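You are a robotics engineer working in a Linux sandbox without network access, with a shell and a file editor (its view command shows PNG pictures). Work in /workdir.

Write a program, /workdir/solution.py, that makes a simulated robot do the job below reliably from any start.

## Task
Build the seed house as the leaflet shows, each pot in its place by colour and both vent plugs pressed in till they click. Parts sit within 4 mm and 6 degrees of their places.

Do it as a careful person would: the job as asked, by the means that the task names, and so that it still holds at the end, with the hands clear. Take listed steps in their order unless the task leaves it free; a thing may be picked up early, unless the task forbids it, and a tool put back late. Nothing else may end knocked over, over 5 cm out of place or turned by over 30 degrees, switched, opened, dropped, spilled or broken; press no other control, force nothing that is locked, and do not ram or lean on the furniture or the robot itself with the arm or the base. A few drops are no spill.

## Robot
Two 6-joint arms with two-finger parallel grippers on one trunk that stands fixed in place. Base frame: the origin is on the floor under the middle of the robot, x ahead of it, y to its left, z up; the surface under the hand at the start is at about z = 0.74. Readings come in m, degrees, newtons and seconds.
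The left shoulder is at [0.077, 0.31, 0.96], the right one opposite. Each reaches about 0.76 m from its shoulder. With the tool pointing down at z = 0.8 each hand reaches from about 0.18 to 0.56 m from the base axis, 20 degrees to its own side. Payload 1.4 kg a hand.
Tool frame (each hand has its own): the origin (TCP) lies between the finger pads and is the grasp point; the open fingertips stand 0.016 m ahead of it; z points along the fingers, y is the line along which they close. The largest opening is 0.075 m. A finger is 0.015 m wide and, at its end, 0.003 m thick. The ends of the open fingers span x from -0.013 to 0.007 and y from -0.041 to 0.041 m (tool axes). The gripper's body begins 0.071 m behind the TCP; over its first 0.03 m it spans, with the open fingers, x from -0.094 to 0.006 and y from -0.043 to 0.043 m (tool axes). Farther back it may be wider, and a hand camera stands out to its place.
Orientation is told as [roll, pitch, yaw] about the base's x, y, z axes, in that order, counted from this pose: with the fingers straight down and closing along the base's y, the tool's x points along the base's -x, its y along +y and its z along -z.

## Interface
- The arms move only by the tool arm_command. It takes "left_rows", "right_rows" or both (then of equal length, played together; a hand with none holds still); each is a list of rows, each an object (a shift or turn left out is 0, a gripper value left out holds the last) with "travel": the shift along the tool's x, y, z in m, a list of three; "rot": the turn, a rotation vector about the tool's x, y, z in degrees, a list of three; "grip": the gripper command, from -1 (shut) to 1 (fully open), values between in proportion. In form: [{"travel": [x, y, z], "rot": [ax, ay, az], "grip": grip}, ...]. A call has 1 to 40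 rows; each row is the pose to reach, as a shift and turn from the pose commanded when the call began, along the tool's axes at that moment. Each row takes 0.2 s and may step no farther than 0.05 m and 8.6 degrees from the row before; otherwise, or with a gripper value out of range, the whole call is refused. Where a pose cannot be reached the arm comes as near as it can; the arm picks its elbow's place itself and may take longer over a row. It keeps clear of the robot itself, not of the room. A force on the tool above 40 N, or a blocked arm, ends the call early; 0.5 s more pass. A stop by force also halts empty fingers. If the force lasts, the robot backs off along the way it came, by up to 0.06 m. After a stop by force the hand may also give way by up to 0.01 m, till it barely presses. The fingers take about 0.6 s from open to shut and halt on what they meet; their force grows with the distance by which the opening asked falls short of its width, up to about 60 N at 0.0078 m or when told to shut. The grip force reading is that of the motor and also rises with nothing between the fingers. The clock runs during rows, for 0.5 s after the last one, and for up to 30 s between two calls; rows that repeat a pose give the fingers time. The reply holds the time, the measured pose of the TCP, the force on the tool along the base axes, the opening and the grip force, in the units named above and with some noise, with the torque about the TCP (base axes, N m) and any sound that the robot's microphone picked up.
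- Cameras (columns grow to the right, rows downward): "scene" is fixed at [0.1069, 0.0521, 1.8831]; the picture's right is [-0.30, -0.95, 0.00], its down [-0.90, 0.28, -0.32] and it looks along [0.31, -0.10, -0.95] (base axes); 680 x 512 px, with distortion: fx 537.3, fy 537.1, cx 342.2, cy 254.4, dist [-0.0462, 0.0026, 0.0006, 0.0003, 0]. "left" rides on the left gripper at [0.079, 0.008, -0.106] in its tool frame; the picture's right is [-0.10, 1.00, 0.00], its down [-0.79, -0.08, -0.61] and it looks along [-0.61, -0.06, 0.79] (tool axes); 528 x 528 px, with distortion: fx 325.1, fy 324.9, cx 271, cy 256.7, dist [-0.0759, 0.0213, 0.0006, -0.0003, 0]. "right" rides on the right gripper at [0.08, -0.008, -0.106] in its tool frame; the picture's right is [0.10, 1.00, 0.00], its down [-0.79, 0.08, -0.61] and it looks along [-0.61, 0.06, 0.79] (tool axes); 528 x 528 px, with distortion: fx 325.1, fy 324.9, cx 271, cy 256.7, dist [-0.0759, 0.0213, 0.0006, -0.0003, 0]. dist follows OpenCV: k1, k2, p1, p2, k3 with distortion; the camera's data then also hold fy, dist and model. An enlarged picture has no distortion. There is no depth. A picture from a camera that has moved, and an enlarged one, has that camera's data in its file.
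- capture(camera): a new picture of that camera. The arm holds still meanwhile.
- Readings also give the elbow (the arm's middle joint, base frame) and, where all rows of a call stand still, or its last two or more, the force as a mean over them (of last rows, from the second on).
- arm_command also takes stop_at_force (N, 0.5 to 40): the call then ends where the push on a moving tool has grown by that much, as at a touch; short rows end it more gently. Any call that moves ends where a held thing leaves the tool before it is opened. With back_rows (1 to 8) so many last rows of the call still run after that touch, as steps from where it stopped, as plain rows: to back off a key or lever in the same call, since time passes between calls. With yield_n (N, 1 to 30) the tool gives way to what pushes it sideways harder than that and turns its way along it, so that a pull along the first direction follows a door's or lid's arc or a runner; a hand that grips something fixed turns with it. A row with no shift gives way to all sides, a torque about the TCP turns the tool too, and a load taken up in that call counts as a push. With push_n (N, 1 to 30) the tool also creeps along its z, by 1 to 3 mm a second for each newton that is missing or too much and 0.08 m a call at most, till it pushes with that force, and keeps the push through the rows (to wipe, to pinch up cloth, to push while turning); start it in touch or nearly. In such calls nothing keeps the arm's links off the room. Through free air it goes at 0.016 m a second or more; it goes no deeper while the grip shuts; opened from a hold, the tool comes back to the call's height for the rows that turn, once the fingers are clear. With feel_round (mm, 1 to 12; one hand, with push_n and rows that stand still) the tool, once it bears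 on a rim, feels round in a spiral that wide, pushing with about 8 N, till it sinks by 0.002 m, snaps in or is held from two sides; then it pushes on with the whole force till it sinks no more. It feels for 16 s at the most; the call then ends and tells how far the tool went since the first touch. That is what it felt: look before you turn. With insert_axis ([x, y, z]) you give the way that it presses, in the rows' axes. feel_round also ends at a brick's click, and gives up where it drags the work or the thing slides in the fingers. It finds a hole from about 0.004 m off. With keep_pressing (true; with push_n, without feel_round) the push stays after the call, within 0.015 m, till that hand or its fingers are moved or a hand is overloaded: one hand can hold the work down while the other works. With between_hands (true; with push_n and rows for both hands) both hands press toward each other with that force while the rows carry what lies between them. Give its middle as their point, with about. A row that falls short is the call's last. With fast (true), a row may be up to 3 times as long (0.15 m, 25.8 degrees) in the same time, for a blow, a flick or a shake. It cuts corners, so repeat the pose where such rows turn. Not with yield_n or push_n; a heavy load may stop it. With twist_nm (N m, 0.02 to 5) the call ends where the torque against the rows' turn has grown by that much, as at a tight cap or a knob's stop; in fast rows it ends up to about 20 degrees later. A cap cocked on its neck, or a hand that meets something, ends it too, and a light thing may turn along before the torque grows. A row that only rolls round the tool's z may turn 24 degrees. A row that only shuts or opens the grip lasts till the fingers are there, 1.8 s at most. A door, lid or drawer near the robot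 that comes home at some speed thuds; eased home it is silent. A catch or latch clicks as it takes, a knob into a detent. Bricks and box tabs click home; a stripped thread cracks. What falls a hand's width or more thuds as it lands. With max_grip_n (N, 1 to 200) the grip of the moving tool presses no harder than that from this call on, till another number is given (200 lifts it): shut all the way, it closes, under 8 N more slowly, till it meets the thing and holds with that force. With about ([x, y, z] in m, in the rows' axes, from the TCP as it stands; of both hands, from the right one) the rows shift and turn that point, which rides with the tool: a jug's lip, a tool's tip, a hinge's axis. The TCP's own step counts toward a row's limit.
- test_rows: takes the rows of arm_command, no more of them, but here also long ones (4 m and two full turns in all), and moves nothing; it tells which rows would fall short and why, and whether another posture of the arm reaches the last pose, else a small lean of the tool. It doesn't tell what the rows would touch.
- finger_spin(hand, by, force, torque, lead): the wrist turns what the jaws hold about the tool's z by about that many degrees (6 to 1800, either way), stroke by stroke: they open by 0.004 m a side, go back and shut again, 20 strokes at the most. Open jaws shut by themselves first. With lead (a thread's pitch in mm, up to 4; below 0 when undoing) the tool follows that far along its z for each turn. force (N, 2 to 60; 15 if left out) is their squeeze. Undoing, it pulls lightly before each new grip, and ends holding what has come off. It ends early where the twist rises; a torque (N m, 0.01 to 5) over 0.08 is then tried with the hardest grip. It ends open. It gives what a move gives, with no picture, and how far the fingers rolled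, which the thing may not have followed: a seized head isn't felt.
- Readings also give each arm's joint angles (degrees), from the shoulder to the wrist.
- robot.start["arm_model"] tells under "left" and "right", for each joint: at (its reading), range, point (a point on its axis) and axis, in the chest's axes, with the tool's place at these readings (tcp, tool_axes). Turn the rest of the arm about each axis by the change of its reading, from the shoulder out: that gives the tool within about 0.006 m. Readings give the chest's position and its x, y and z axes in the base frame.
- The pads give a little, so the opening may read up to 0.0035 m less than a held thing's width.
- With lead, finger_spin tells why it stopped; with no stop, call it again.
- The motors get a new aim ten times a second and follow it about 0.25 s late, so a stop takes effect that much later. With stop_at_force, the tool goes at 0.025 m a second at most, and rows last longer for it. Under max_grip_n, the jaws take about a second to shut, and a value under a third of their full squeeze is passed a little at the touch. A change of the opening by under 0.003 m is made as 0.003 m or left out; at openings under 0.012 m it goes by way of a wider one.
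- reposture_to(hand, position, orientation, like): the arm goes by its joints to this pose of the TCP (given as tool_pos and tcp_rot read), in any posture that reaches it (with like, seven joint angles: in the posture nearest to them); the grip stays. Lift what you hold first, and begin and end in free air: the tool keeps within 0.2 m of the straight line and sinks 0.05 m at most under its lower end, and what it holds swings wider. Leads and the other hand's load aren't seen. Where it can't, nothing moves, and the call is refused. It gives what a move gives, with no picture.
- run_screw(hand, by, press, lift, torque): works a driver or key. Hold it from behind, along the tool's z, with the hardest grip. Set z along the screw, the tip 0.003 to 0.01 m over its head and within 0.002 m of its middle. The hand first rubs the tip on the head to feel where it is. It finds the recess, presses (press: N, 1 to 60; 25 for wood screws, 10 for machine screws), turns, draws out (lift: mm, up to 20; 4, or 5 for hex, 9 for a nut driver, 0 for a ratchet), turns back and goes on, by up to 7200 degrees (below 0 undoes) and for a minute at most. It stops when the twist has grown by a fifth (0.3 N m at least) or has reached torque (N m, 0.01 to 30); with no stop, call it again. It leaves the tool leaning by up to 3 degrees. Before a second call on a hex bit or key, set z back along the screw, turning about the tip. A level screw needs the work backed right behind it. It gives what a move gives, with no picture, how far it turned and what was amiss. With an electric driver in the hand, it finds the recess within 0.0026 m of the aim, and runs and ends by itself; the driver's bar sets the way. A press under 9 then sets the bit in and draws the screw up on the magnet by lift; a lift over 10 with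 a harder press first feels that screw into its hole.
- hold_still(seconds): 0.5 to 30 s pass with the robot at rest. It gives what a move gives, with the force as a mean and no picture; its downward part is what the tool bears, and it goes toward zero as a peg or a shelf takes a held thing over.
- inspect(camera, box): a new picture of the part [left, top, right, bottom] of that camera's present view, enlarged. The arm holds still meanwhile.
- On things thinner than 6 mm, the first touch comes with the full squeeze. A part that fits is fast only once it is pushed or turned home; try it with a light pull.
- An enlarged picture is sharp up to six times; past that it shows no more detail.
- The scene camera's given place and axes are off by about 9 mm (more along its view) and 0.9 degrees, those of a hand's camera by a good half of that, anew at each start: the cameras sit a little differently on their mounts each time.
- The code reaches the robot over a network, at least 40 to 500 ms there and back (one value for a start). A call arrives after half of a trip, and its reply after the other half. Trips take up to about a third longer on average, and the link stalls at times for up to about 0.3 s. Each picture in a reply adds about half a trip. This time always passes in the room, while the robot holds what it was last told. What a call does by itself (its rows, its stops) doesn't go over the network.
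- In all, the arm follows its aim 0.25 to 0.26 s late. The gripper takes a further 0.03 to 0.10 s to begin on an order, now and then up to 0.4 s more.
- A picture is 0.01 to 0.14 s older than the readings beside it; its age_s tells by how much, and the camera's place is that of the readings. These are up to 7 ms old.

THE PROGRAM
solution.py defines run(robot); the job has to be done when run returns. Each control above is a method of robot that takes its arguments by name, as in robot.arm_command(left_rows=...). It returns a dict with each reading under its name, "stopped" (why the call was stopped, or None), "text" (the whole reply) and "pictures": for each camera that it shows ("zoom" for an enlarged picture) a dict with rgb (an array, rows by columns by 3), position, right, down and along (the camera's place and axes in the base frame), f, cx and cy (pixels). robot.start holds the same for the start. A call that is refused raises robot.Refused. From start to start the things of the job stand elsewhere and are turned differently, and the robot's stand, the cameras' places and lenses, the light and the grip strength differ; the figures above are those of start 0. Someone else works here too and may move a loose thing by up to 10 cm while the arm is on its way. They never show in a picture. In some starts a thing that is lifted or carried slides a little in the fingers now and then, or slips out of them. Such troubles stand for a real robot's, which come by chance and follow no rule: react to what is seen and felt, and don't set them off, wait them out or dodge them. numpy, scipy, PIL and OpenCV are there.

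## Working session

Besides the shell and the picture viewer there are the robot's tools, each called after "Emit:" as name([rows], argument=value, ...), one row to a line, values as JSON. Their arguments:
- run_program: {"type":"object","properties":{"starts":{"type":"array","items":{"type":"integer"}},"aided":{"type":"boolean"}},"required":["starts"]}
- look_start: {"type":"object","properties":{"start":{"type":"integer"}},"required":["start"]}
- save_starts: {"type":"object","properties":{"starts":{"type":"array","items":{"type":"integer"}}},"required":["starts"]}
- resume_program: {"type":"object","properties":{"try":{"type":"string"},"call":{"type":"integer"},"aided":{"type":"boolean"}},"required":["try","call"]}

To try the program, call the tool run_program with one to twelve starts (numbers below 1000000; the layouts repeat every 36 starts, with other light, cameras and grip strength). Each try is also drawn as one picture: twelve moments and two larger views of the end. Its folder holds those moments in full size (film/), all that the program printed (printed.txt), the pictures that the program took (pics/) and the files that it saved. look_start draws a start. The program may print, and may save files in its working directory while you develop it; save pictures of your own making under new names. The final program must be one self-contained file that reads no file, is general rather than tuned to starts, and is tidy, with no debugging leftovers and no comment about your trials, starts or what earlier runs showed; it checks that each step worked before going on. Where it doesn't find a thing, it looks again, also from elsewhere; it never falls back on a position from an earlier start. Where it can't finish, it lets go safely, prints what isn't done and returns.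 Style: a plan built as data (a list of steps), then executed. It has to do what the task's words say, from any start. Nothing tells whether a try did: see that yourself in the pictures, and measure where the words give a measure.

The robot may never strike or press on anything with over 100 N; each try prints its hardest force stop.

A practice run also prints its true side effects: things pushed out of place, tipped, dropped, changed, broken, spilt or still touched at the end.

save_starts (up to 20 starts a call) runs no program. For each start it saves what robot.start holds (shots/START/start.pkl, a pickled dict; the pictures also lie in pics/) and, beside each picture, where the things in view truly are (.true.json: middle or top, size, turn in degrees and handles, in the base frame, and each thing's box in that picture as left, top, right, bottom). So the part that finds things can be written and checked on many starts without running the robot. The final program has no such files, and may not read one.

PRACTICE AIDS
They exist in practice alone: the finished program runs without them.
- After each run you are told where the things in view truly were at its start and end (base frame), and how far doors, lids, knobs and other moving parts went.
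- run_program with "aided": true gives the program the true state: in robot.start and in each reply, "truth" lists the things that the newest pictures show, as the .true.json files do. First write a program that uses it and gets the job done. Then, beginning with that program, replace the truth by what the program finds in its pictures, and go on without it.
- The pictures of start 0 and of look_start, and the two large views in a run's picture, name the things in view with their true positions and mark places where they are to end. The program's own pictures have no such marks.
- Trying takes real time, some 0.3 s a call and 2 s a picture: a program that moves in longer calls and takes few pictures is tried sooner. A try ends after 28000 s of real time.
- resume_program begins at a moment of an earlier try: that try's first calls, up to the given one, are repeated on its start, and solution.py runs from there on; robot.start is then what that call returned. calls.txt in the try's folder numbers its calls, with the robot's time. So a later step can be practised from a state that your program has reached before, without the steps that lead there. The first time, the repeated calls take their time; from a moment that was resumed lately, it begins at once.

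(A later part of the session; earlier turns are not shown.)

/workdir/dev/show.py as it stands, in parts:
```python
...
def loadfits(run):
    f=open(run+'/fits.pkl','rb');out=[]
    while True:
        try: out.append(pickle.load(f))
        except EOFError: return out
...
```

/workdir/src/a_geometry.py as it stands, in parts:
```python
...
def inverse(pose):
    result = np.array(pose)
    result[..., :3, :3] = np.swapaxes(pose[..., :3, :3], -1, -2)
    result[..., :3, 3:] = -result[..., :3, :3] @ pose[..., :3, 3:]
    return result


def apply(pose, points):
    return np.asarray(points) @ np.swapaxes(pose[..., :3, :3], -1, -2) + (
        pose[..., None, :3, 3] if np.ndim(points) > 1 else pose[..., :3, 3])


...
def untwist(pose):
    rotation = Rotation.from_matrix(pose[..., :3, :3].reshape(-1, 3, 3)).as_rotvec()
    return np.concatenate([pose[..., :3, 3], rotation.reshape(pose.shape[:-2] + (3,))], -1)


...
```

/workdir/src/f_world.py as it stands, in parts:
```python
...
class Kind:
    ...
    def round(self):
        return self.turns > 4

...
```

```bash
cd /workdir; python3 dev/show.py runs/034_start43 196 196r 208 306 307 308; grep -v "STATE" runs/034_start43/trace.txt | sed -n '/^ 403 TAKE/,/^ 430/p;/^ 574 TAKE/,/^ 640/p' | grep -v "fit base\|fit post" | cut -c1-110 | head -50
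```

```text
 403 TAKE long pane right cost 4.05 lean 30 [ 0.45 -0.31] -> [ 0.51 -0.06  0.77]
 405       fit long pane 0.52 199 [-1.8 -7.3  0.1 -0.1  0.1 -6.2] #210
 407       fit long pane 0.66 179 [ 0.7  2.6 -0.1 -0.2 -0.   1.8] #211
 409   closed 0.0023 off [ 5.4  0.   6.2 -0.3 -1.   0.2]
 415       fit long pane 0.78 325 [ 3.   0.1 -2.  -0.2  0.5 -0.1] #213
 415    obs [-0.5  4.6  9.3  1.1  1.4 -0.2] new [ 3.   0.1 -2. ] miss [-0.6  8.7 -0.8] 
 425       fit long pane 0.8 326 [-0.2 -0.1  0.8 -0.1 -0.1  0. ] #217
 425    obs [-0.8 -1.3  8.6 -0.8 -0.1 -0. ] new [-0.2 -0.1  0.8] miss [-0.7  0.2 -0.2] 
 426    dip [-3.5, -0.6, -1.4]
 429       fit long pane 0.77 337 [-0.7 -0.7 -0.3 -0.   0.1 -0.2] #221
 429    obs [ -3.7   0.2 -10.1   1.3   0.7   0.2] new [-0.7 -0.7 -0.3] miss [-1.5 -2.3  0.6] 
 441       fit long pane 0.82 339 [ 0.4  0.7 -0.6  0.3 -0.  -0. ] #225
 441    obs [ 0.6  2.   4.7 -0.5 -0.5  0.4] new [ 0.4  0.7 -0.6] miss [0.2 4.  1.4] 
 459       fit long pane 0.81 329 [ 0.4  0.3  1.  -0.1  0.   0.3] #229
 459    obs [-0.8 -0.8  6.8 -1.4 -0.  -0.5] new [0.4 0.3 1. ] miss [-0.6  0.5 -2. ] 
 467       fit long pane 0.81 335 [ 0.  -0.3 -0.4  0.2 -0.  -0.3] #233
 467    obs [-1.4 -1.4  7.  -1.6 -0.   0. ] new [ 0.  -0.3 -0.4] miss [-0.9 -0.3  0. ] 
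 468    dip [-0.8, -0.7, 1.4]
 471       fit long pane 0.81 342 [-0.4 -0.3  0.6 -0.2  0.1 -0.1] #237
 471    obs [-3.2 -0.2 -5.3 -0.3  0.7  0.4] new [-0.4 -0.3  0.6] miss [-1.4 -1.6  1.4] IN
 472    home True [-1.2 -0.8  1.1 -0.3  0.3 -0.2]
 472   let go [1.1, -0.3, 4.8] [-0.1  1.3  0.6 -0.7  0.8  0.3]
 475       fit long pane 0.82 213 [ 0.   2.1 -2.9  1.8  0.9 -0.7] #241
 475   SEATED long pane [ 0.   2.1 -2.9  1.8  0.9 -0.7]
 475 STEP slide the short panes in cpu 89
 475 TAKE short pane right cost 0.49 lean 10 [ 0.44 -0.24] -> [ 0.42 -0.16  0.77]
 478       fit short pane 0.56 77 [ 1.6 -8.1  0.1 -0.1 -0.  -4.3] #242
 480       fit short pane 0.76 115 [ 1.3  0.7  0.1  0.2  0.  -0.7] #243
 482   closed 0.002 off [ 4.3  0.   2.6  0.1 -0.7  0. ]
 488       fit short pane 0.65 354 [ 1.6  2.3 -1.2  0.2  1.7 -1.1] #245
 488    obs [ 0.6  4.9 17.2 -0.1  2.  -0.9] new [ 1.6  2.3 -1.2] miss [-1.4  4.9 -2.6] 
 495       fit short pane 0.65 359 [ 0.5  0.5  0.4  0.4  0.3 -0.1] #249
 495    obs [ 1.2  0.6  5.6  0.6 -0.6 -0. ] new [0.5 0.5 0.4] miss [-0.   0.2 -0.1] 
 496    dip [-4.1, -1.9, 1.4]
 499       fit short pane 0.62 369 [ 0.8 -0.2  0.5 -0.  -0.3  0.1] #253
 499    obs [ 1.4 -0.1 -0.6  0.3 -0.  -0.2] new [ 0.8 -0.2  0.5] miss [ 0.7 -0.  -0.5] 
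 507       fit short pane 0.68 357 [-0.1 -0.4 -0.4  0.1  0.1 -0.1] #257
 507    obs [ 2.6  0.3  6.   0.6 -1.  -0.3] new [-0.1 -0.4 -0.4] miss [ 0.7 -0.4 -0.8] 
 508    dip [-0.5, 0.2, 1.4]
 511       fit short pane 0.63 363 [ 0.4 -0.7 -0.1  0.   0.1  0.1] #261
 511    obs [-0.5 -1.7 -8.8 -0.3  1.1 -0.1] new [ 0.4 -0.7 -0.1] miss [ 0.7 -1.1 -0.3] 
 516       fit short pane 0.57 354 [ 0.5  1.4  2.2 -0.2 -0.6  0.7] #265
 516    obs [ 0.1  1.3 10.1  0.2 -1.5  0.5] new [0.5 1.4 2.2] miss [-1.   0.6  1.4] 
 524       fit short pane 0.73 372 [-1.6  0.9  0.  -0.4 -0.7  0. ] #269
 524    obs [ 0.3  1.5  7.2 -0.5 -2.5  0. ] new [-1.6  0.9  0. ] miss [-0.6  1.2  0.1] 
 525    dip [-1.5, -0.9, 0.7]
 528       fit short pane 0.69 374 [-0.5  0.1  0.8 -0.  -0.2 -0. ] #273
 528    obs [-3.8  1.5 -6.5 -1.4 -0.6 -0.3] new [-0.5  0.1  0.8] miss [-1.2  3.1 -0.8] 
 533       fit short pane 0.74 363 [ 1.5 -1.  -0.9 -0.5 -0.3  0.1] #277
 533    obs [ 2.9 -1.4  7.2 -0.3 -1.7 -0.6] new [ 1.5 -1.  -0.9] miss [ 0.7 -2.8 -1.7] 
```

View /workdir/pics/a.png

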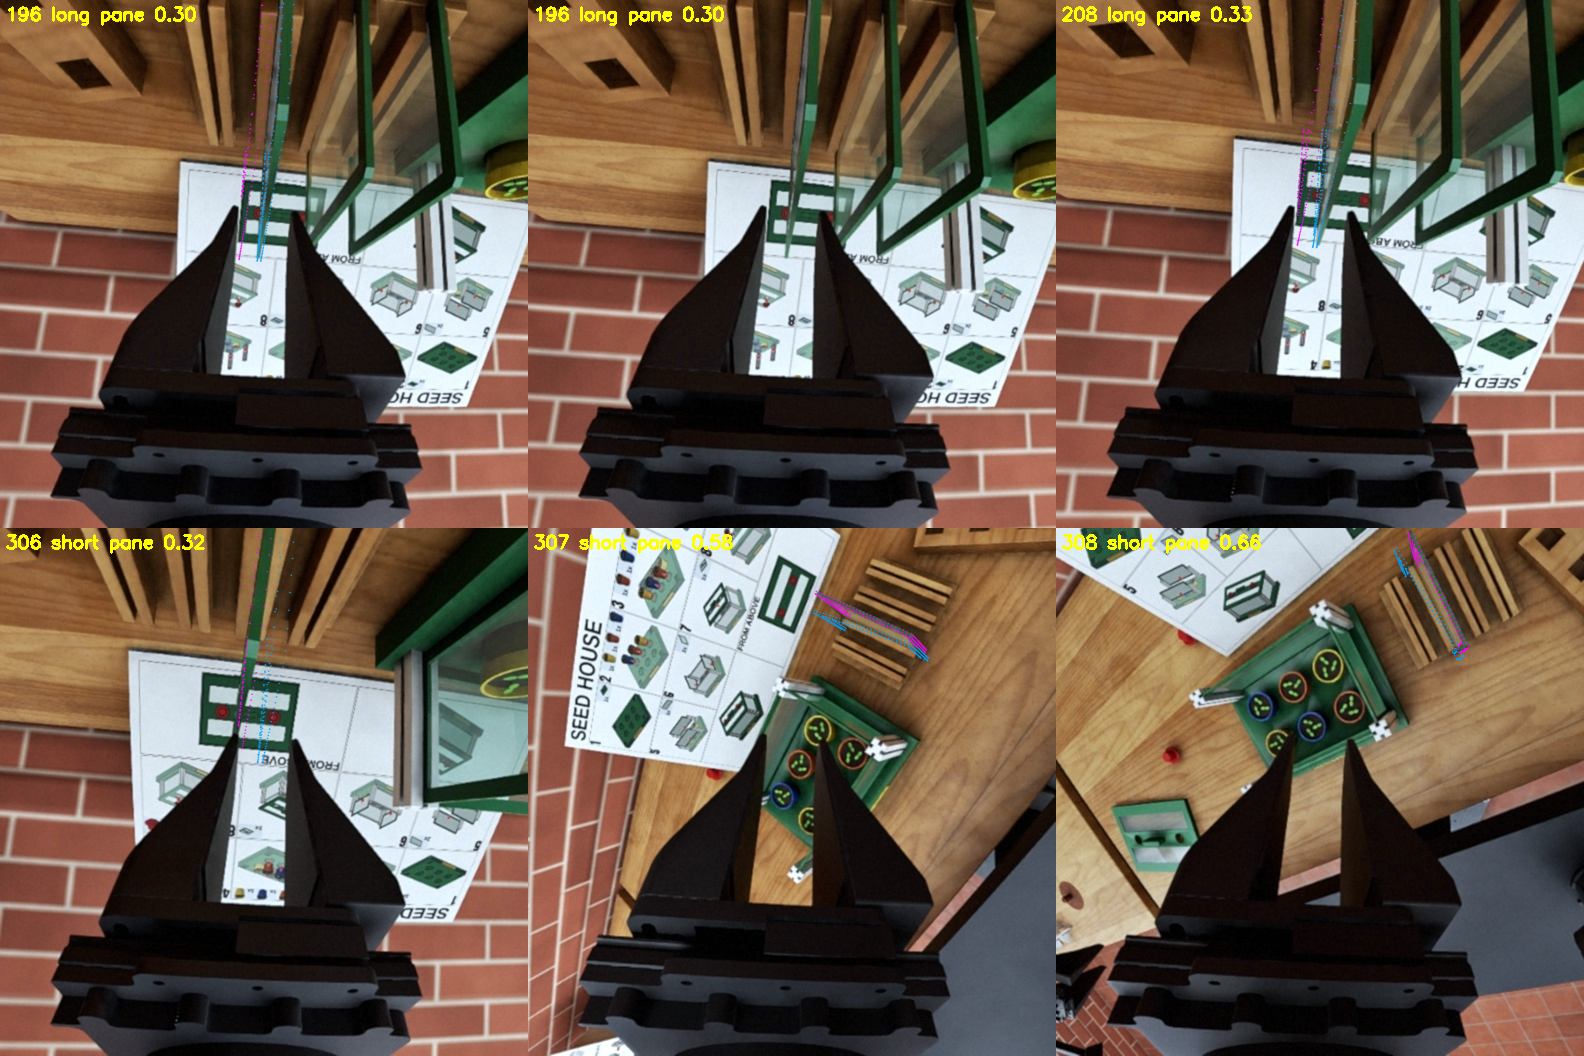

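```bash
cd /workdir; cat > dev/panes.py <<'E'
exec(open('/workdir/dev/show.py').read().split("if __name__")[0])
out=[]
for d in sorted(glob.glob('runs/034_start*'))+['runs/033_start0']:
    F=loadfits(d)
    for i,e in enumerate(F):
        if 'pane' in e['kind'] and e['guess'][2,3]<0.76: out.append((d[-7:],i,e))
pickle.dump(out,open('dev/panelooks.pkl','wb'));print(len(out))
for d,i,e in out:
    eye=apply(inverse(e['guess']),e['pics'][0]['pose'][:3,3])
    if abs(eye[1])<.03: print(d[-2:],i,e['kind'][0],'%.2f'%e['agreement'],(untwist(inverse(e['guess'])@e['fit'])*np.r_[[1000]*3,[57.3]*3]).round().astype(int).tolist(),end=' | ')
E
python3 dev/panes.py
```

```text
82
37 157 l 0.88 [-1, 1, 0, 0, 0, 0] | 37 200 l 0.82 [-1, 1, 0, -1, 0, 0] | 37 235 s 0.83 [-2, 1, 0, 0, 0, 0] | 37 254 s 0.85 [0, 0, 2, 0, 0, 0] | 43 181 l 0.76 [1, 0, 0, 0, 0, 0] | 43 196 l 0.30 [0, -12, 0, 0, 0, -4] | 43 198 l 0.40 [0, -13, 0, 0, 0, -3] | 43 200 l 0.26 [9, -9, 1, 0, 0, -4] | 43 202 l 0.23 [-4, -9, 0, 0, 0, -3] | 43 203 l 0.87 [-2, -1, 0, -1, 0, 0] | 43 204 l 0.35 [1, -11, 0, 0, 0, -4] | 43 206 l 0.37 [5, -9, 0, 0, 0, -5] | 43 207 l 0.67 [1, -3, 0, 0, 0, 0] | 43 208 l 0.33 [-3, -10, 0, 0, 0, -3] | 43 209 l 0.74 [1, -1, 0, 0, 0, 0] | 43 210 l 0.52 [-2, -7, 0, 0, 0, -6] | 43 211 l 0.66 [1, 3, 0, 0, 0, 2] | 43 242 s 0.56 [2, -8, 0, 0, 0, -4] | 43 243 s 0.76 [1, 1, 0, 0, 0, -1] | 43 306 s 0.32 [0, -10, 0, 0, 0, -4] | 43 308 s 0.66 [5, -14, 0, 0, 0, -5] | 43 309 s 0.41 [-1, -15, 0, 0, 0, -4] | 43 311 s 0.38 [1, -16, 0, 0, 0, -4] | 43 313 s 0.34 [-2, -15, 0, 0, 0, -4] | 43 314 s 0.98 [2, 0, 0, 0, 0, 0] | 43 315 s 0.33 [-2, -14, 0, 0, 0, -3] | 43 317 s 0.55 [2, 5, -1, 1, 0, 1] | 45 170 l 0.76 [1, 2, 0, 0, 0, 0] | 45 185 l 0.76 [1, 2, 0, -1, 0, 0] | 45 200 s 0.76 [0, 1, 0, -1, 0, 0] | 45 215 s 0.74 [0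, 2, 0, 0, 0, 0] | 47 278 l 0.83 [-2, 0, 0, -1, 0, 0] | 47 345 l 0.81 [1, 2, 2, 0, 0, 0] | 47 360 s 0.87 [1, 1, 2, 0, 0, 0] | 47 395 s 0.88 [0, 2, 2, 0, 0, 0] | 51 188 l 0.93 [-3, 0, 0, 0, 0, 0] | 51 203 l 0.82 [-3, -1, 0, 0, 0, 0] | 51 218 s 0.79 [-1, 1, 0, 0, 0, 0] | 55 171 l 0.74 [0, -2, 0, 0, 0, 0] | 55 186 l 0.80 [-3, -3, 1, 0, 0, 0] | 55 257 s 0.80 [-3, -3, 0, 0, 0, 0] | 55 276 s 0.84 [-4, -3, 1, -1, 0, 0] | 56 168 l 0.80 [-1, 2, 0, 0, 0, 0] | 56 187 l 0.72 [7, 0, 0, 0, 0, 1] | 56 188 l 0.77 [1, 0, 0, 0, 0, 0] | 56 207 s 0.85 [-1, 0, 1, 0, 0, 1] | 56 222 s 0.76 [0, -3, 0, 0, 0, 1] | 58 180 l 0.84 [-1, 1, 0, -1, 0, 0] | 58 195 l 0.83 [0, 1, 0, 0, 0, 0] | 58 210 s 0.80 [2, 1, 0, 0, 0, 0] | 58 225 s 0.83 [0, 2, 0, 0, 0, 0] | 60 169 l 0.81 [1, -2, 1, 0, 0, 0] | 60 184 l 0.82 [4, 0, 1, 0, 0, 0] | 60 199 s 0.86 [1, 1, 0, 0, 0, 0] | 60 214 s 0.86 [1, 1, 0, 0, 0, -1] | 63 165 l 0.56 [2, -3, 0, 0, 0, 1] | 63 184 l 0.82 [7, -4, 0, 0, 0, 0] | 63 185 l 0.80 [1, 1, 0, 0, 0, 0] | 63 200 s 0.88 [2, -2, 0, 0, 0, 0] | 63 215 s 0.88 [2, -1, 0, 0, 0, 0] | 65 190 l 0.84 [-1, -1, 0, 0, 0, 0] | 65 209 l 0.76 [8, 0, 0, 0, 0, 0] | 65 210 l 0.68 [4, 0, 0, 0, 0, 0] | 65 237 s 0.85 [2, 0, 2, 0, 0, 0] | 65 252 s 0.83 [0, 0, 0, 0, 0, 0] | 67 265 l 0.79 [0, 0, 0, 0, 0, 0] | 67 280 l 0.81 [1, 0, 0, 0, 0, 0] | 67 299 s 0.84 [0, 0, 1, 0, 0, 0] | 67 314 s 0.86 [-2, -1, 0, 0, 0, 0] | t0 157 l 0.53 [-1, -3, 0, 0, 0, 1] | t0 172 l 0.70 [0, -1, 0, 0, 0, 0] | t0 187 s 0.81 [-3, -2, 1, 0, 0, 0] | t0 202 s 0.71 [7, 0, 0, 0, 0, 0] | t0 203 s 0.56 [5, 0, 0, 0, 0, 0] | 
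```

```bash
cd /workdir && ls && wc -l src/*.py && cat dev/mk.sh && cat src/a_geometry.py src/b_kinematics.py src/c_shapes.py
```

```text
dev
pics
runs
shots
solution.py
src
src_old
src_v2
src_v3
src_v4
start0
    97 src/a_geometry.py
    65 src/b_kinematics.py
   196 src/c_shapes.py
   195 src/d_vision.py
   239 src/e_arm.py
   331 src/f_world.py
   308 src/g_survey.py
   347 src/h_skills.py
   240 src/i_choices.py
   170 src/j_plan.py
  2188 total
#!/bin/bash
cd /workdir; cat src/[a-y]_*.py dev/harness.py "$@" > solution.py; python3 -c "import ast;ast.parse(open('solution.py').read())"
"""Build the seed house with a two-armed robot whose joints are soft and badly zeroed."""
import contextlib
import copy
import itertools
from dataclasses import dataclass, field

import cv2
import numpy as np
from scipy.optimize import least_squares, linear_sum_assignment
from scipy.spatial import ConvexHull
from scipy.spatial.transform import Rotation

TABLE = 0.74


class Trouble(Exception):
    """A step did not come off."""


# ---------------------------------------------------------------- geometry (m, degrees)

def shift(x=0.0, y=0.0, z=0.0):
    """Translation as a 4x4 pose; like all helpers here it also takes arrays."""
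    x, y, z = np.broadcast_arrays(x, y, z)
    pose = np.tile(np.eye(4), x.shape + (1, 1))
    pose[..., 0, 3], pose[..., 1, 3], pose[..., 2, 3] = x, y, z
    return pose


def turn(axis, degrees):
    """Rotation about the axis 'x', 'y' or 'z' as a 4x4 pose."""
    angle = np.radians(degrees)
    i, j = {'x': (1, 2), 'y': (2, 0), 'z': (0, 1)}[axis]
    pose = np.tile(np.eye(4), np.shape(angle) + (1, 1))
    pose[..., i, i] = pose[..., j, j] = np.cos(angle)
    pose[..., j, i] = np.sin(angle)
    pose[..., i, j] = -np.sin(angle)
    return pose


def inverse(pose):
    result = np.array(pose)
    result[..., :3, :3] = np.swapaxes(pose[..., :3, :3], -1, -2)
    result[..., :3, 3:] = -result[..., :3, :3] @ pose[..., :3, 3:]
    return result


def apply(pose, points):
    return np.asarray(points) @ np.swapaxes(pose[..., :3, :3], -1, -2) + (
        pose[..., None, :3, 3] if np.ndim(points) > 1 else pose[..., :3, 3])


def twist(vector):
    """Pose from a shift and a rotation vector in radians."""
    vector = np.asarray(vector, float)
    pose = shift(vector[..., 0], vector[..., 1], vector[..., 2])
    rotation = Rotation.from_rotvec(vector[..., 3:].reshape(-1, 3)).as_matrix()
    pose[..., :3, :3] = rotation.reshape(vector.shape[:-1] + (3, 3))
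    return pose


def untwist(pose):
    rotation = Rotation.from_matrix(pose[..., :3, :3].reshape(-1, 3, 3)).as_rotvec()
    return np.concatenate([pose[..., :3, 3], rotation.reshape(pose.shape[:-2] + (3,))], -1)


def adjoint(pose):
    """Carries a small twist from the frame of the pose to the frame it is given in."""
    rotation, place = pose[:3, :3], pose[:3, 3]
    return np.block([[rotation, np.cross(place, rotation.T).T], [np.zeros((3, 3)), rotation]])


def norm(vectors):
    return np.linalg.norm(vectors, axis=-1)


def unit(vectors):
    return vectors / np.maximum(norm(vectors)[..., None], 1e-12)


def heading(pose):
    return np.degrees(np.arctan2(pose[..., 1, 0], pose[..., 0, 0]))


def tilt(pose):
    return np.degrees(np.arccos(np.clip(pose[..., 2, 2], -1, 1)))


def standing(x, y, yaw=0.0, z=TABLE):
    return shift(x, y, z) @ turn('z', yaw)


def spread(across, height, lean, yaw):
    """Covariance of a pose in its own frame, from deviations in m and degrees."""
    return np.diag(np.square([across, across, height, *np.radians([lean, lean, yaw])]))


# ---------------------------------------------------------------- the arms' build

SIDE = {'left': 1, 'right': -1}
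DOWN = turn('y', 180)
UPPER_ARM, FOREARM, ELBOW_RISE, WRIST, HAND, HAND_DROP = 0.264, 0.245, 0.06, 0.074, 0.1663, 0.044
JOINT_LOW = np.array([-110, -85, 20, -88, -88, -118])
JOINT_HIGH = np.array([110, 118, 170, 88, 88, 118])
FRICTION_LAG = np.array([0.23, 0.92, 0.62, 0.54, 0.48, 0.44])
OPENING = 0.075


def shoulder(side):
    return np.array([0.06, 0.3 * SIDE[side], 0.96])


def link_frames(root, q):
    """Frames after each joint (swing, shoulder, elbow, pitch, yaw, roll), then the tool's."""
    steps = [shift(*root) @ turn('z', q[..., 0]),
             shift(0.02) @ turn('y', q[..., 1]),
             shift(z=UPPER_ARM) @ turn('y', q[..., 2] - 90),
             shift(FOREARM, 0, ELBOW_RISE) @ turn('y', q[..., 3]),
             shift(WRIST) @ turn('z', q[..., 4]),
             turn('x', q[..., 5]),
             shift(HAND, 0, -HAND_DROP) @ turn('y', 90)]
    return list(itertools.accumulate(steps, np.matmul))


def forward(root, q):
    return link_frames(root, q)[-1]


def backward(root, tool):
    """Joint angles for a tool pose; out of reach, the elbow's angle runs past its limit."""
    x, y, z = (tool[..., :3, i] for i in range(3))
    wrist = tool[..., :3, 3] - HAND * z - HAND_DROP * x - root
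    swing = np.arctan2(wrist[..., 1], wrist[..., 0])
    cos, sin = np.cos(swing), np.sin(swing)
    pitch = np.arctan2(-z[..., 2], z[..., 0] * cos + z[..., 1] * sin)
    out = np.hypot(wrist[..., 0], wrist[..., 1]) - 0.02 - WRIST * np.cos(pitch)
    up = wrist[..., 2] + WRIST * np.sin(pitch)
    far, lower = np.hypot(out, up), np.hypot(FOREARM, ELBOW_RISE)
    bend = np.clip((UPPER_ARM ** 2 + far ** 2 - lower ** 2) / (2 * UPPER_ARM * far), -1, 1)
    rise = np.arctan2(up, out) + np.arccos(bend)
    fore = np.arctan2(ELBOW_RISE, FOREARM) - np.arctan2(up - UPPER_ARM * np.sin(rise),
                                                        out - UPPER_ARM * np.cos(rise))
    top = np.stack([np.sin(pitch) * cos, np.sin(pitch) * sin, np.cos(pitch)], -1)
    beyond = 10 * np.maximum(far - UPPER_ARM - lower, 0)
    return np.degrees(np.stack([
        swing, np.pi / 2 - rise, fore + rise - beyond, pitch - fore,
        np.arcsin(np.clip(z[..., 1] * cos - z[..., 0] * sin, -1, 1)),
        np.arctan2((y * top).sum(-1), -(x * top).sum(-1))], -1))


def joint_room(q):
    """Degrees left to the nearest joint limit."""
    return np.minimum(q - JOINT_LOW, JOINT_HIGH - q).min(-1)


def gravity_load(q):
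    """Rough torques of the arm's own weight on shoulder and elbow."""
    fore = np.radians(q[..., 1] + q[..., 2] - 90)
    elbow = 4.9 * np.cos(fore) + 1.4 * np.sin(fore) + 1.3 * np.cos(fore + np.radians(q[..., 3]))
    return np.stack([elbow + 8.4 * np.sin(np.radians(q[..., 1])), elbow], -1)


# ---------------------------------------------------------------- shapes of the parts

def box(size, x=0.0, y=0.0, z=0.0):
    """Planes of a box whose underside is centred on x, y, z."""
    normals = np.vstack([np.eye(3), -np.eye(3)])
    middle = np.array([x, y, z + size[2] / 2])
    return np.c_[normals, normals @ middle + np.abs(normals) @ size / 2]


def hull(points):
    """Planes of the convex solid around some points."""
    return np.unique(ConvexHull(points).equations.round(7), axis=0) * [1, 1, 1, -1]


def placed(solids, pose, grown=0.0):
    normals = [solid[:, :3] @ pose[:3, :3].T for solid in solids]
    return [np.c_[turned, solid[:, 3] + turned @ pose[:3, 3] + grown]
            for solid, turned in zip(solids, normals)]


def stroke(start, end, step):
    """Points and directions along a straight edge, clear of its ends."""
    start, end = np.array(start, float), np.array(end, float)
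    length = norm(end - start)
    trim = min(0.001, length / 4)
    count = int((length - 2 * trim) / step) + 1
    along = trim + (length - 2 * trim) * (np.arange(count) + 0.5) / count
    way = (end - start) / length
    return np.c_[start + np.outer(along, way), np.tile(way, (count, 1))]


def chain(corners, step):
    return np.vstack([stroke(a, b, step) for a, b in zip(corners, corners[1:])])


def outline(corners, step):
    return chain(corners + corners[:1], step)


def rectangle(length, width, x=0.0, y=0.0, z=0.0):
    return [(x + i * length / 2, y + j * width / 2, z)
            for i, j in ((-1, -1), (1, -1), (1, 1), (-1, 1))]


def box_edges(size, step, x=0.0, y=0.0, z=0.0):
    low, high = rectangle(*size[:2], x, y, z), rectangle(*size[:2], x, y, z + size[2])
    return np.vstack([outline(low, step), outline(high, step)]
                     + [stroke(a, b, step) for a, b in zip(low, high)])


def circle(radius, x=0.0, y=0.0, z=0.0, count=28):
    angles = np.arange(count) * 2 * np.pi / count
    cos, sin = np.cos(angles), np.sin(angles)
    return np.c_[x + radius * cos, y + radius * sin, z + 0 * cos, -sin, cos, 0 * cos]


@dataclass
class Shape:
    """A kind of part, in a frame at the middle of its underside."""
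    edges: np.ndarray  # rows of a point and a direction
    solids: list       # convex pieces that hide what is behind them
    cones: tuple = ()  # round pieces, whose outlines depend on the eye

    def seen_edges(self, eye):
        edges = [self.edges]
        for low_radius, high_radius, low, high in self.cones:
            radius = low_radius + (high_radius - low_radius) * (eye[2] - low) / (high - low)
            cos = radius / max(norm(eye[:2]), 1e-6)
            for side in (-1, 1) if abs(cos) < 0.95 else ():
                angle = np.arctan2(eye[1], eye[0]) + side * np.arccos(cos)
                out = np.array([np.cos(angle), np.sin(angle)])
                edges.append(stroke([*low_radius * out, low], [*high_radius * out, high], 0.003))
        return np.vstack(edges)


def joined(parts):
    """One shape from shapes and their poses."""
    edges = [np.c_[apply(pose, shape.edges[:, :3]), shape.edges[:, 3:] @ pose[:3, :3].T]
             for shape, pose in parts]
    return Shape(np.vstack(edges), [s for shape, pose in parts for s in placed(shape.solids, pose)])


def round_shape(cones, circles):
    """From cut cones (lower and upper radius, lower and upper height) and sharp circles."""
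    solids = [hull(np.vstack([circle(r0, z=z0, count=16), circle(r1, z=z1, count=16)])[:, :3])
              for r0, r1, z0, z1 in cones]
    return Shape(np.vstack([circle(r, z=z) for r, z in circles]), solids, cones)


BASE_SIZE = (0.250, 0.190, 0.028)
ROOF_SIZE = (0.238, 0.178, 0.0122)
HANDLE_SIZE = (0.050, 0.014, 0.024)
POST_SIZE = (0.020, 0.020, 0.125)
PANE_THICKNESS, PANE_HEIGHT = 0.003, 0.100
POT_HOLES = [(x, y) for y in (0.032, -0.032) for x in (-0.064, 0.0, 0.064)]
SOCKETS = [(x, y) for y in (0.075, -0.075) for x in (-0.105, 0.105)]
VENTS = [(-0.0675, 0.0), (0.0675, 0.0)]


def base_shape():
    mouth = BASE_SIZE[2] - 0.0009
    edges = [box_edges(BASE_SIZE, 0.007)]
    edges += [circle(0.0198, x, y, mouth, 20) for x, y in POT_HOLES]
    edges += [outline(rectangle(0.0216, 0.0216, x, y, mouth), 0.004) for x, y in SOCKETS]
    return Shape(np.vstack(edges), [box((*BASE_SIZE[:2], mouth))])


def roof_shape():
    top = ROOF_SIZE[2]
    edges = [box_edges(ROOF_SIZE, 0.007)]
    edges += [outline(rectangle(0.208, 0.042, 0, y, top), 0.007) for y in (-0.043, 0.043)]
    edges += [circle(0.013, x, y, top - 0.0003) for x, y in VENTS]
    return Shape(np.vstack(edges), [box((*ROOF_SIZE[:2], top - 0.0004)), box(HANDLE_SIZE, z=top)])


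def post_shape():
    half, groove, core, low, high = 0.010, 0.0021, 0.005, 0.0010, POST_SIZE[2] - 0.0010
    section = [(half, -half), (half, -groove), (core, -groove), (core, groove), (half, groove),
               (half, half)]
    side = np.vstack([stroke((half, y, low), (half, y, high), 0.005) for y in (-groove, groove, half)]
                     + [chain([(x, y, z) for x, y in section], 0.0015) for z in (low, high)])
    rib = box((half - groove, half - groove, high - low), *[(half + groove) / 2] * 2, low)
    quarters = turn('z', np.arange(4) * 90)
    return Shape(np.vstack([np.c_[apply(q, side[:, :3]), apply(q, side[:, 3:])] for q in quarters]),
                 [box((2 * core, 2 * core, high - low), z=low)]
                 + [placed([rib], quarter)[0] for quarter in quarters])


def pane_shape(length):
    end, top, bar, cut = length / 2, PANE_HEIGHT, 0.009, 0.003
    rim = [(cut - end, top), (-end, top - cut), (-end, cut), (cut - end, 0), (end - cut, 0),
           (end, cut), (end, top - cut), (end - cut, top)]
    window = [(bar - end, bar), (end - bar, bar), (end - bar, top - bar), (bar - end, top - bar)]
    faces = (-PANE_THICKNESS / 2, PANE_THICKNESS / 2)
    edges = [outline([(x, y, z) for x, z in corners], 0.005)
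             for corners in (rim, window) for y in faces]
    solids = [box((length - 2 * cut, PANE_THICKNESS, bar), z=z) for z in (0, top - bar)]
    solids += [box((bar, PANE_THICKNESS, top - 2 * cut), x, z=cut)
               for x in (bar / 2 - end, end - bar / 2)]
    return Shape(np.vstack(edges), solids)


def pot_shape():
    return round_shape([(0.0158, 0.0166, 0, 0.002), (0.0166, 0.0205, 0.002, 0.036),
                        (0.022, 0.022, 0.036, 0.046)],
                       [(0.0158, 0), (0.022, 0.036), (0.022, 0.046), (0.0202, 0.046)])


def plug_shape():
    return round_shape([(0.018, 0.018, 0.006, 0.0085), (0.011, 0.011, 0.009, 0.0235)],
                       [(0.018, 0.006), (0.017, 0.009), (0.011, 0.0235), (0.0095, 0.025)])


# A finger, in the tool's axes with y counted outward from its inner face.
FINGER_BACK = [(-0.0355, 0, -0.027), (-0.0251, 0, -0.011), (-0.0174, 0, 0.001), (-0.0093, 0, 0.010),
               (-0.0044, 0, 0.0154)]
FINGER_FRONT = [(0.007, 0.0025, 0.0146), (0.007, 0.0038, 0.007), (0.007, 0.0054, -0.002),
                (0.007, 0.0073, -0.013), (0.007, 0.0132, -0.027)]
FINGER_SLICES = [(0.0152, -0.005, 0.003), (0.001, -0.0174, 0.005), (-0.013, -0.0265, 0.0075),
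                 (-0.035, -0.043, 0.016), (-0.050, -0.064, 0.023), (-0.075, -0.094, 0.026)]


def on_fingers(points, opening):
    return [(np.array(points) + [0, opening / 2, 0]) * [1, side, 1] for side in (-1, 1)]


def finger_shape():
    """The outline of the open fingers as the hand's own camera sees it."""
    fingers = on_fingers(FINGER_BACK + FINGER_FRONT, OPENING)
    return Shape(np.vstack([chain(finger, 0.0016) for finger in fingers]), [])


def gripper_solids(opening):
    slices = [[(x, y, z) for x in (back, 0.007) for y in (0, thick)]
              for z, back, thick in FINGER_SLICES]
    pieces = [piece for i, j in ((0, 2), (2, 4), (4, 5))
              for piece in on_fingers(slices[i] + slices[j], opening)]
    return [hull(piece) for piece in pieces] + [box((0.1, 0.09, 0.045), -0.044, 0, -0.101)]


WRIST_SOLIDS = [box((0.08, 0.08, 0.17), -0.044, 0, -0.27), box((0.11, 0.045, 0.045), 0.05, 0, -0.145)]


def hand_balls(opening):
    """Balls (middle, radius) that trace the fingers, the gripper's body and the camera."""
    z, back, thick = np.array(FINGER_SLICES[::-1]).T
    points = [(x, y, level) for level in (0.015, 0.008, 0.001, -0.008, -0.018, -0.03, -0.042, -0.055)
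              for x in np.linspace(np.interp(level, z, back), 0.007, 3 if level > -0.02 else 5)
              for y in (0, np.interp(level, z, thick))]
    fingers = np.vstack(on_fingers(points, opening))
    body = [(x, y, -0.078, 0.022) for x in (-0.08, -0.044, -0.01) for y in (-0.033, 0, 0.033)]
    stalk = [(x, 0, -0.124, 0.012) for x in (0.005, 0.03, 0.05)] + [(0.077, 0, -0.122, 0.024)]
    wrist = [(-0.044, 0, level, 0.036) for level in (-0.115, -0.145, -0.175)]
    return np.vstack([np.c_[fingers, np.zeros(len(fingers))], body, stalk, wrist])
```

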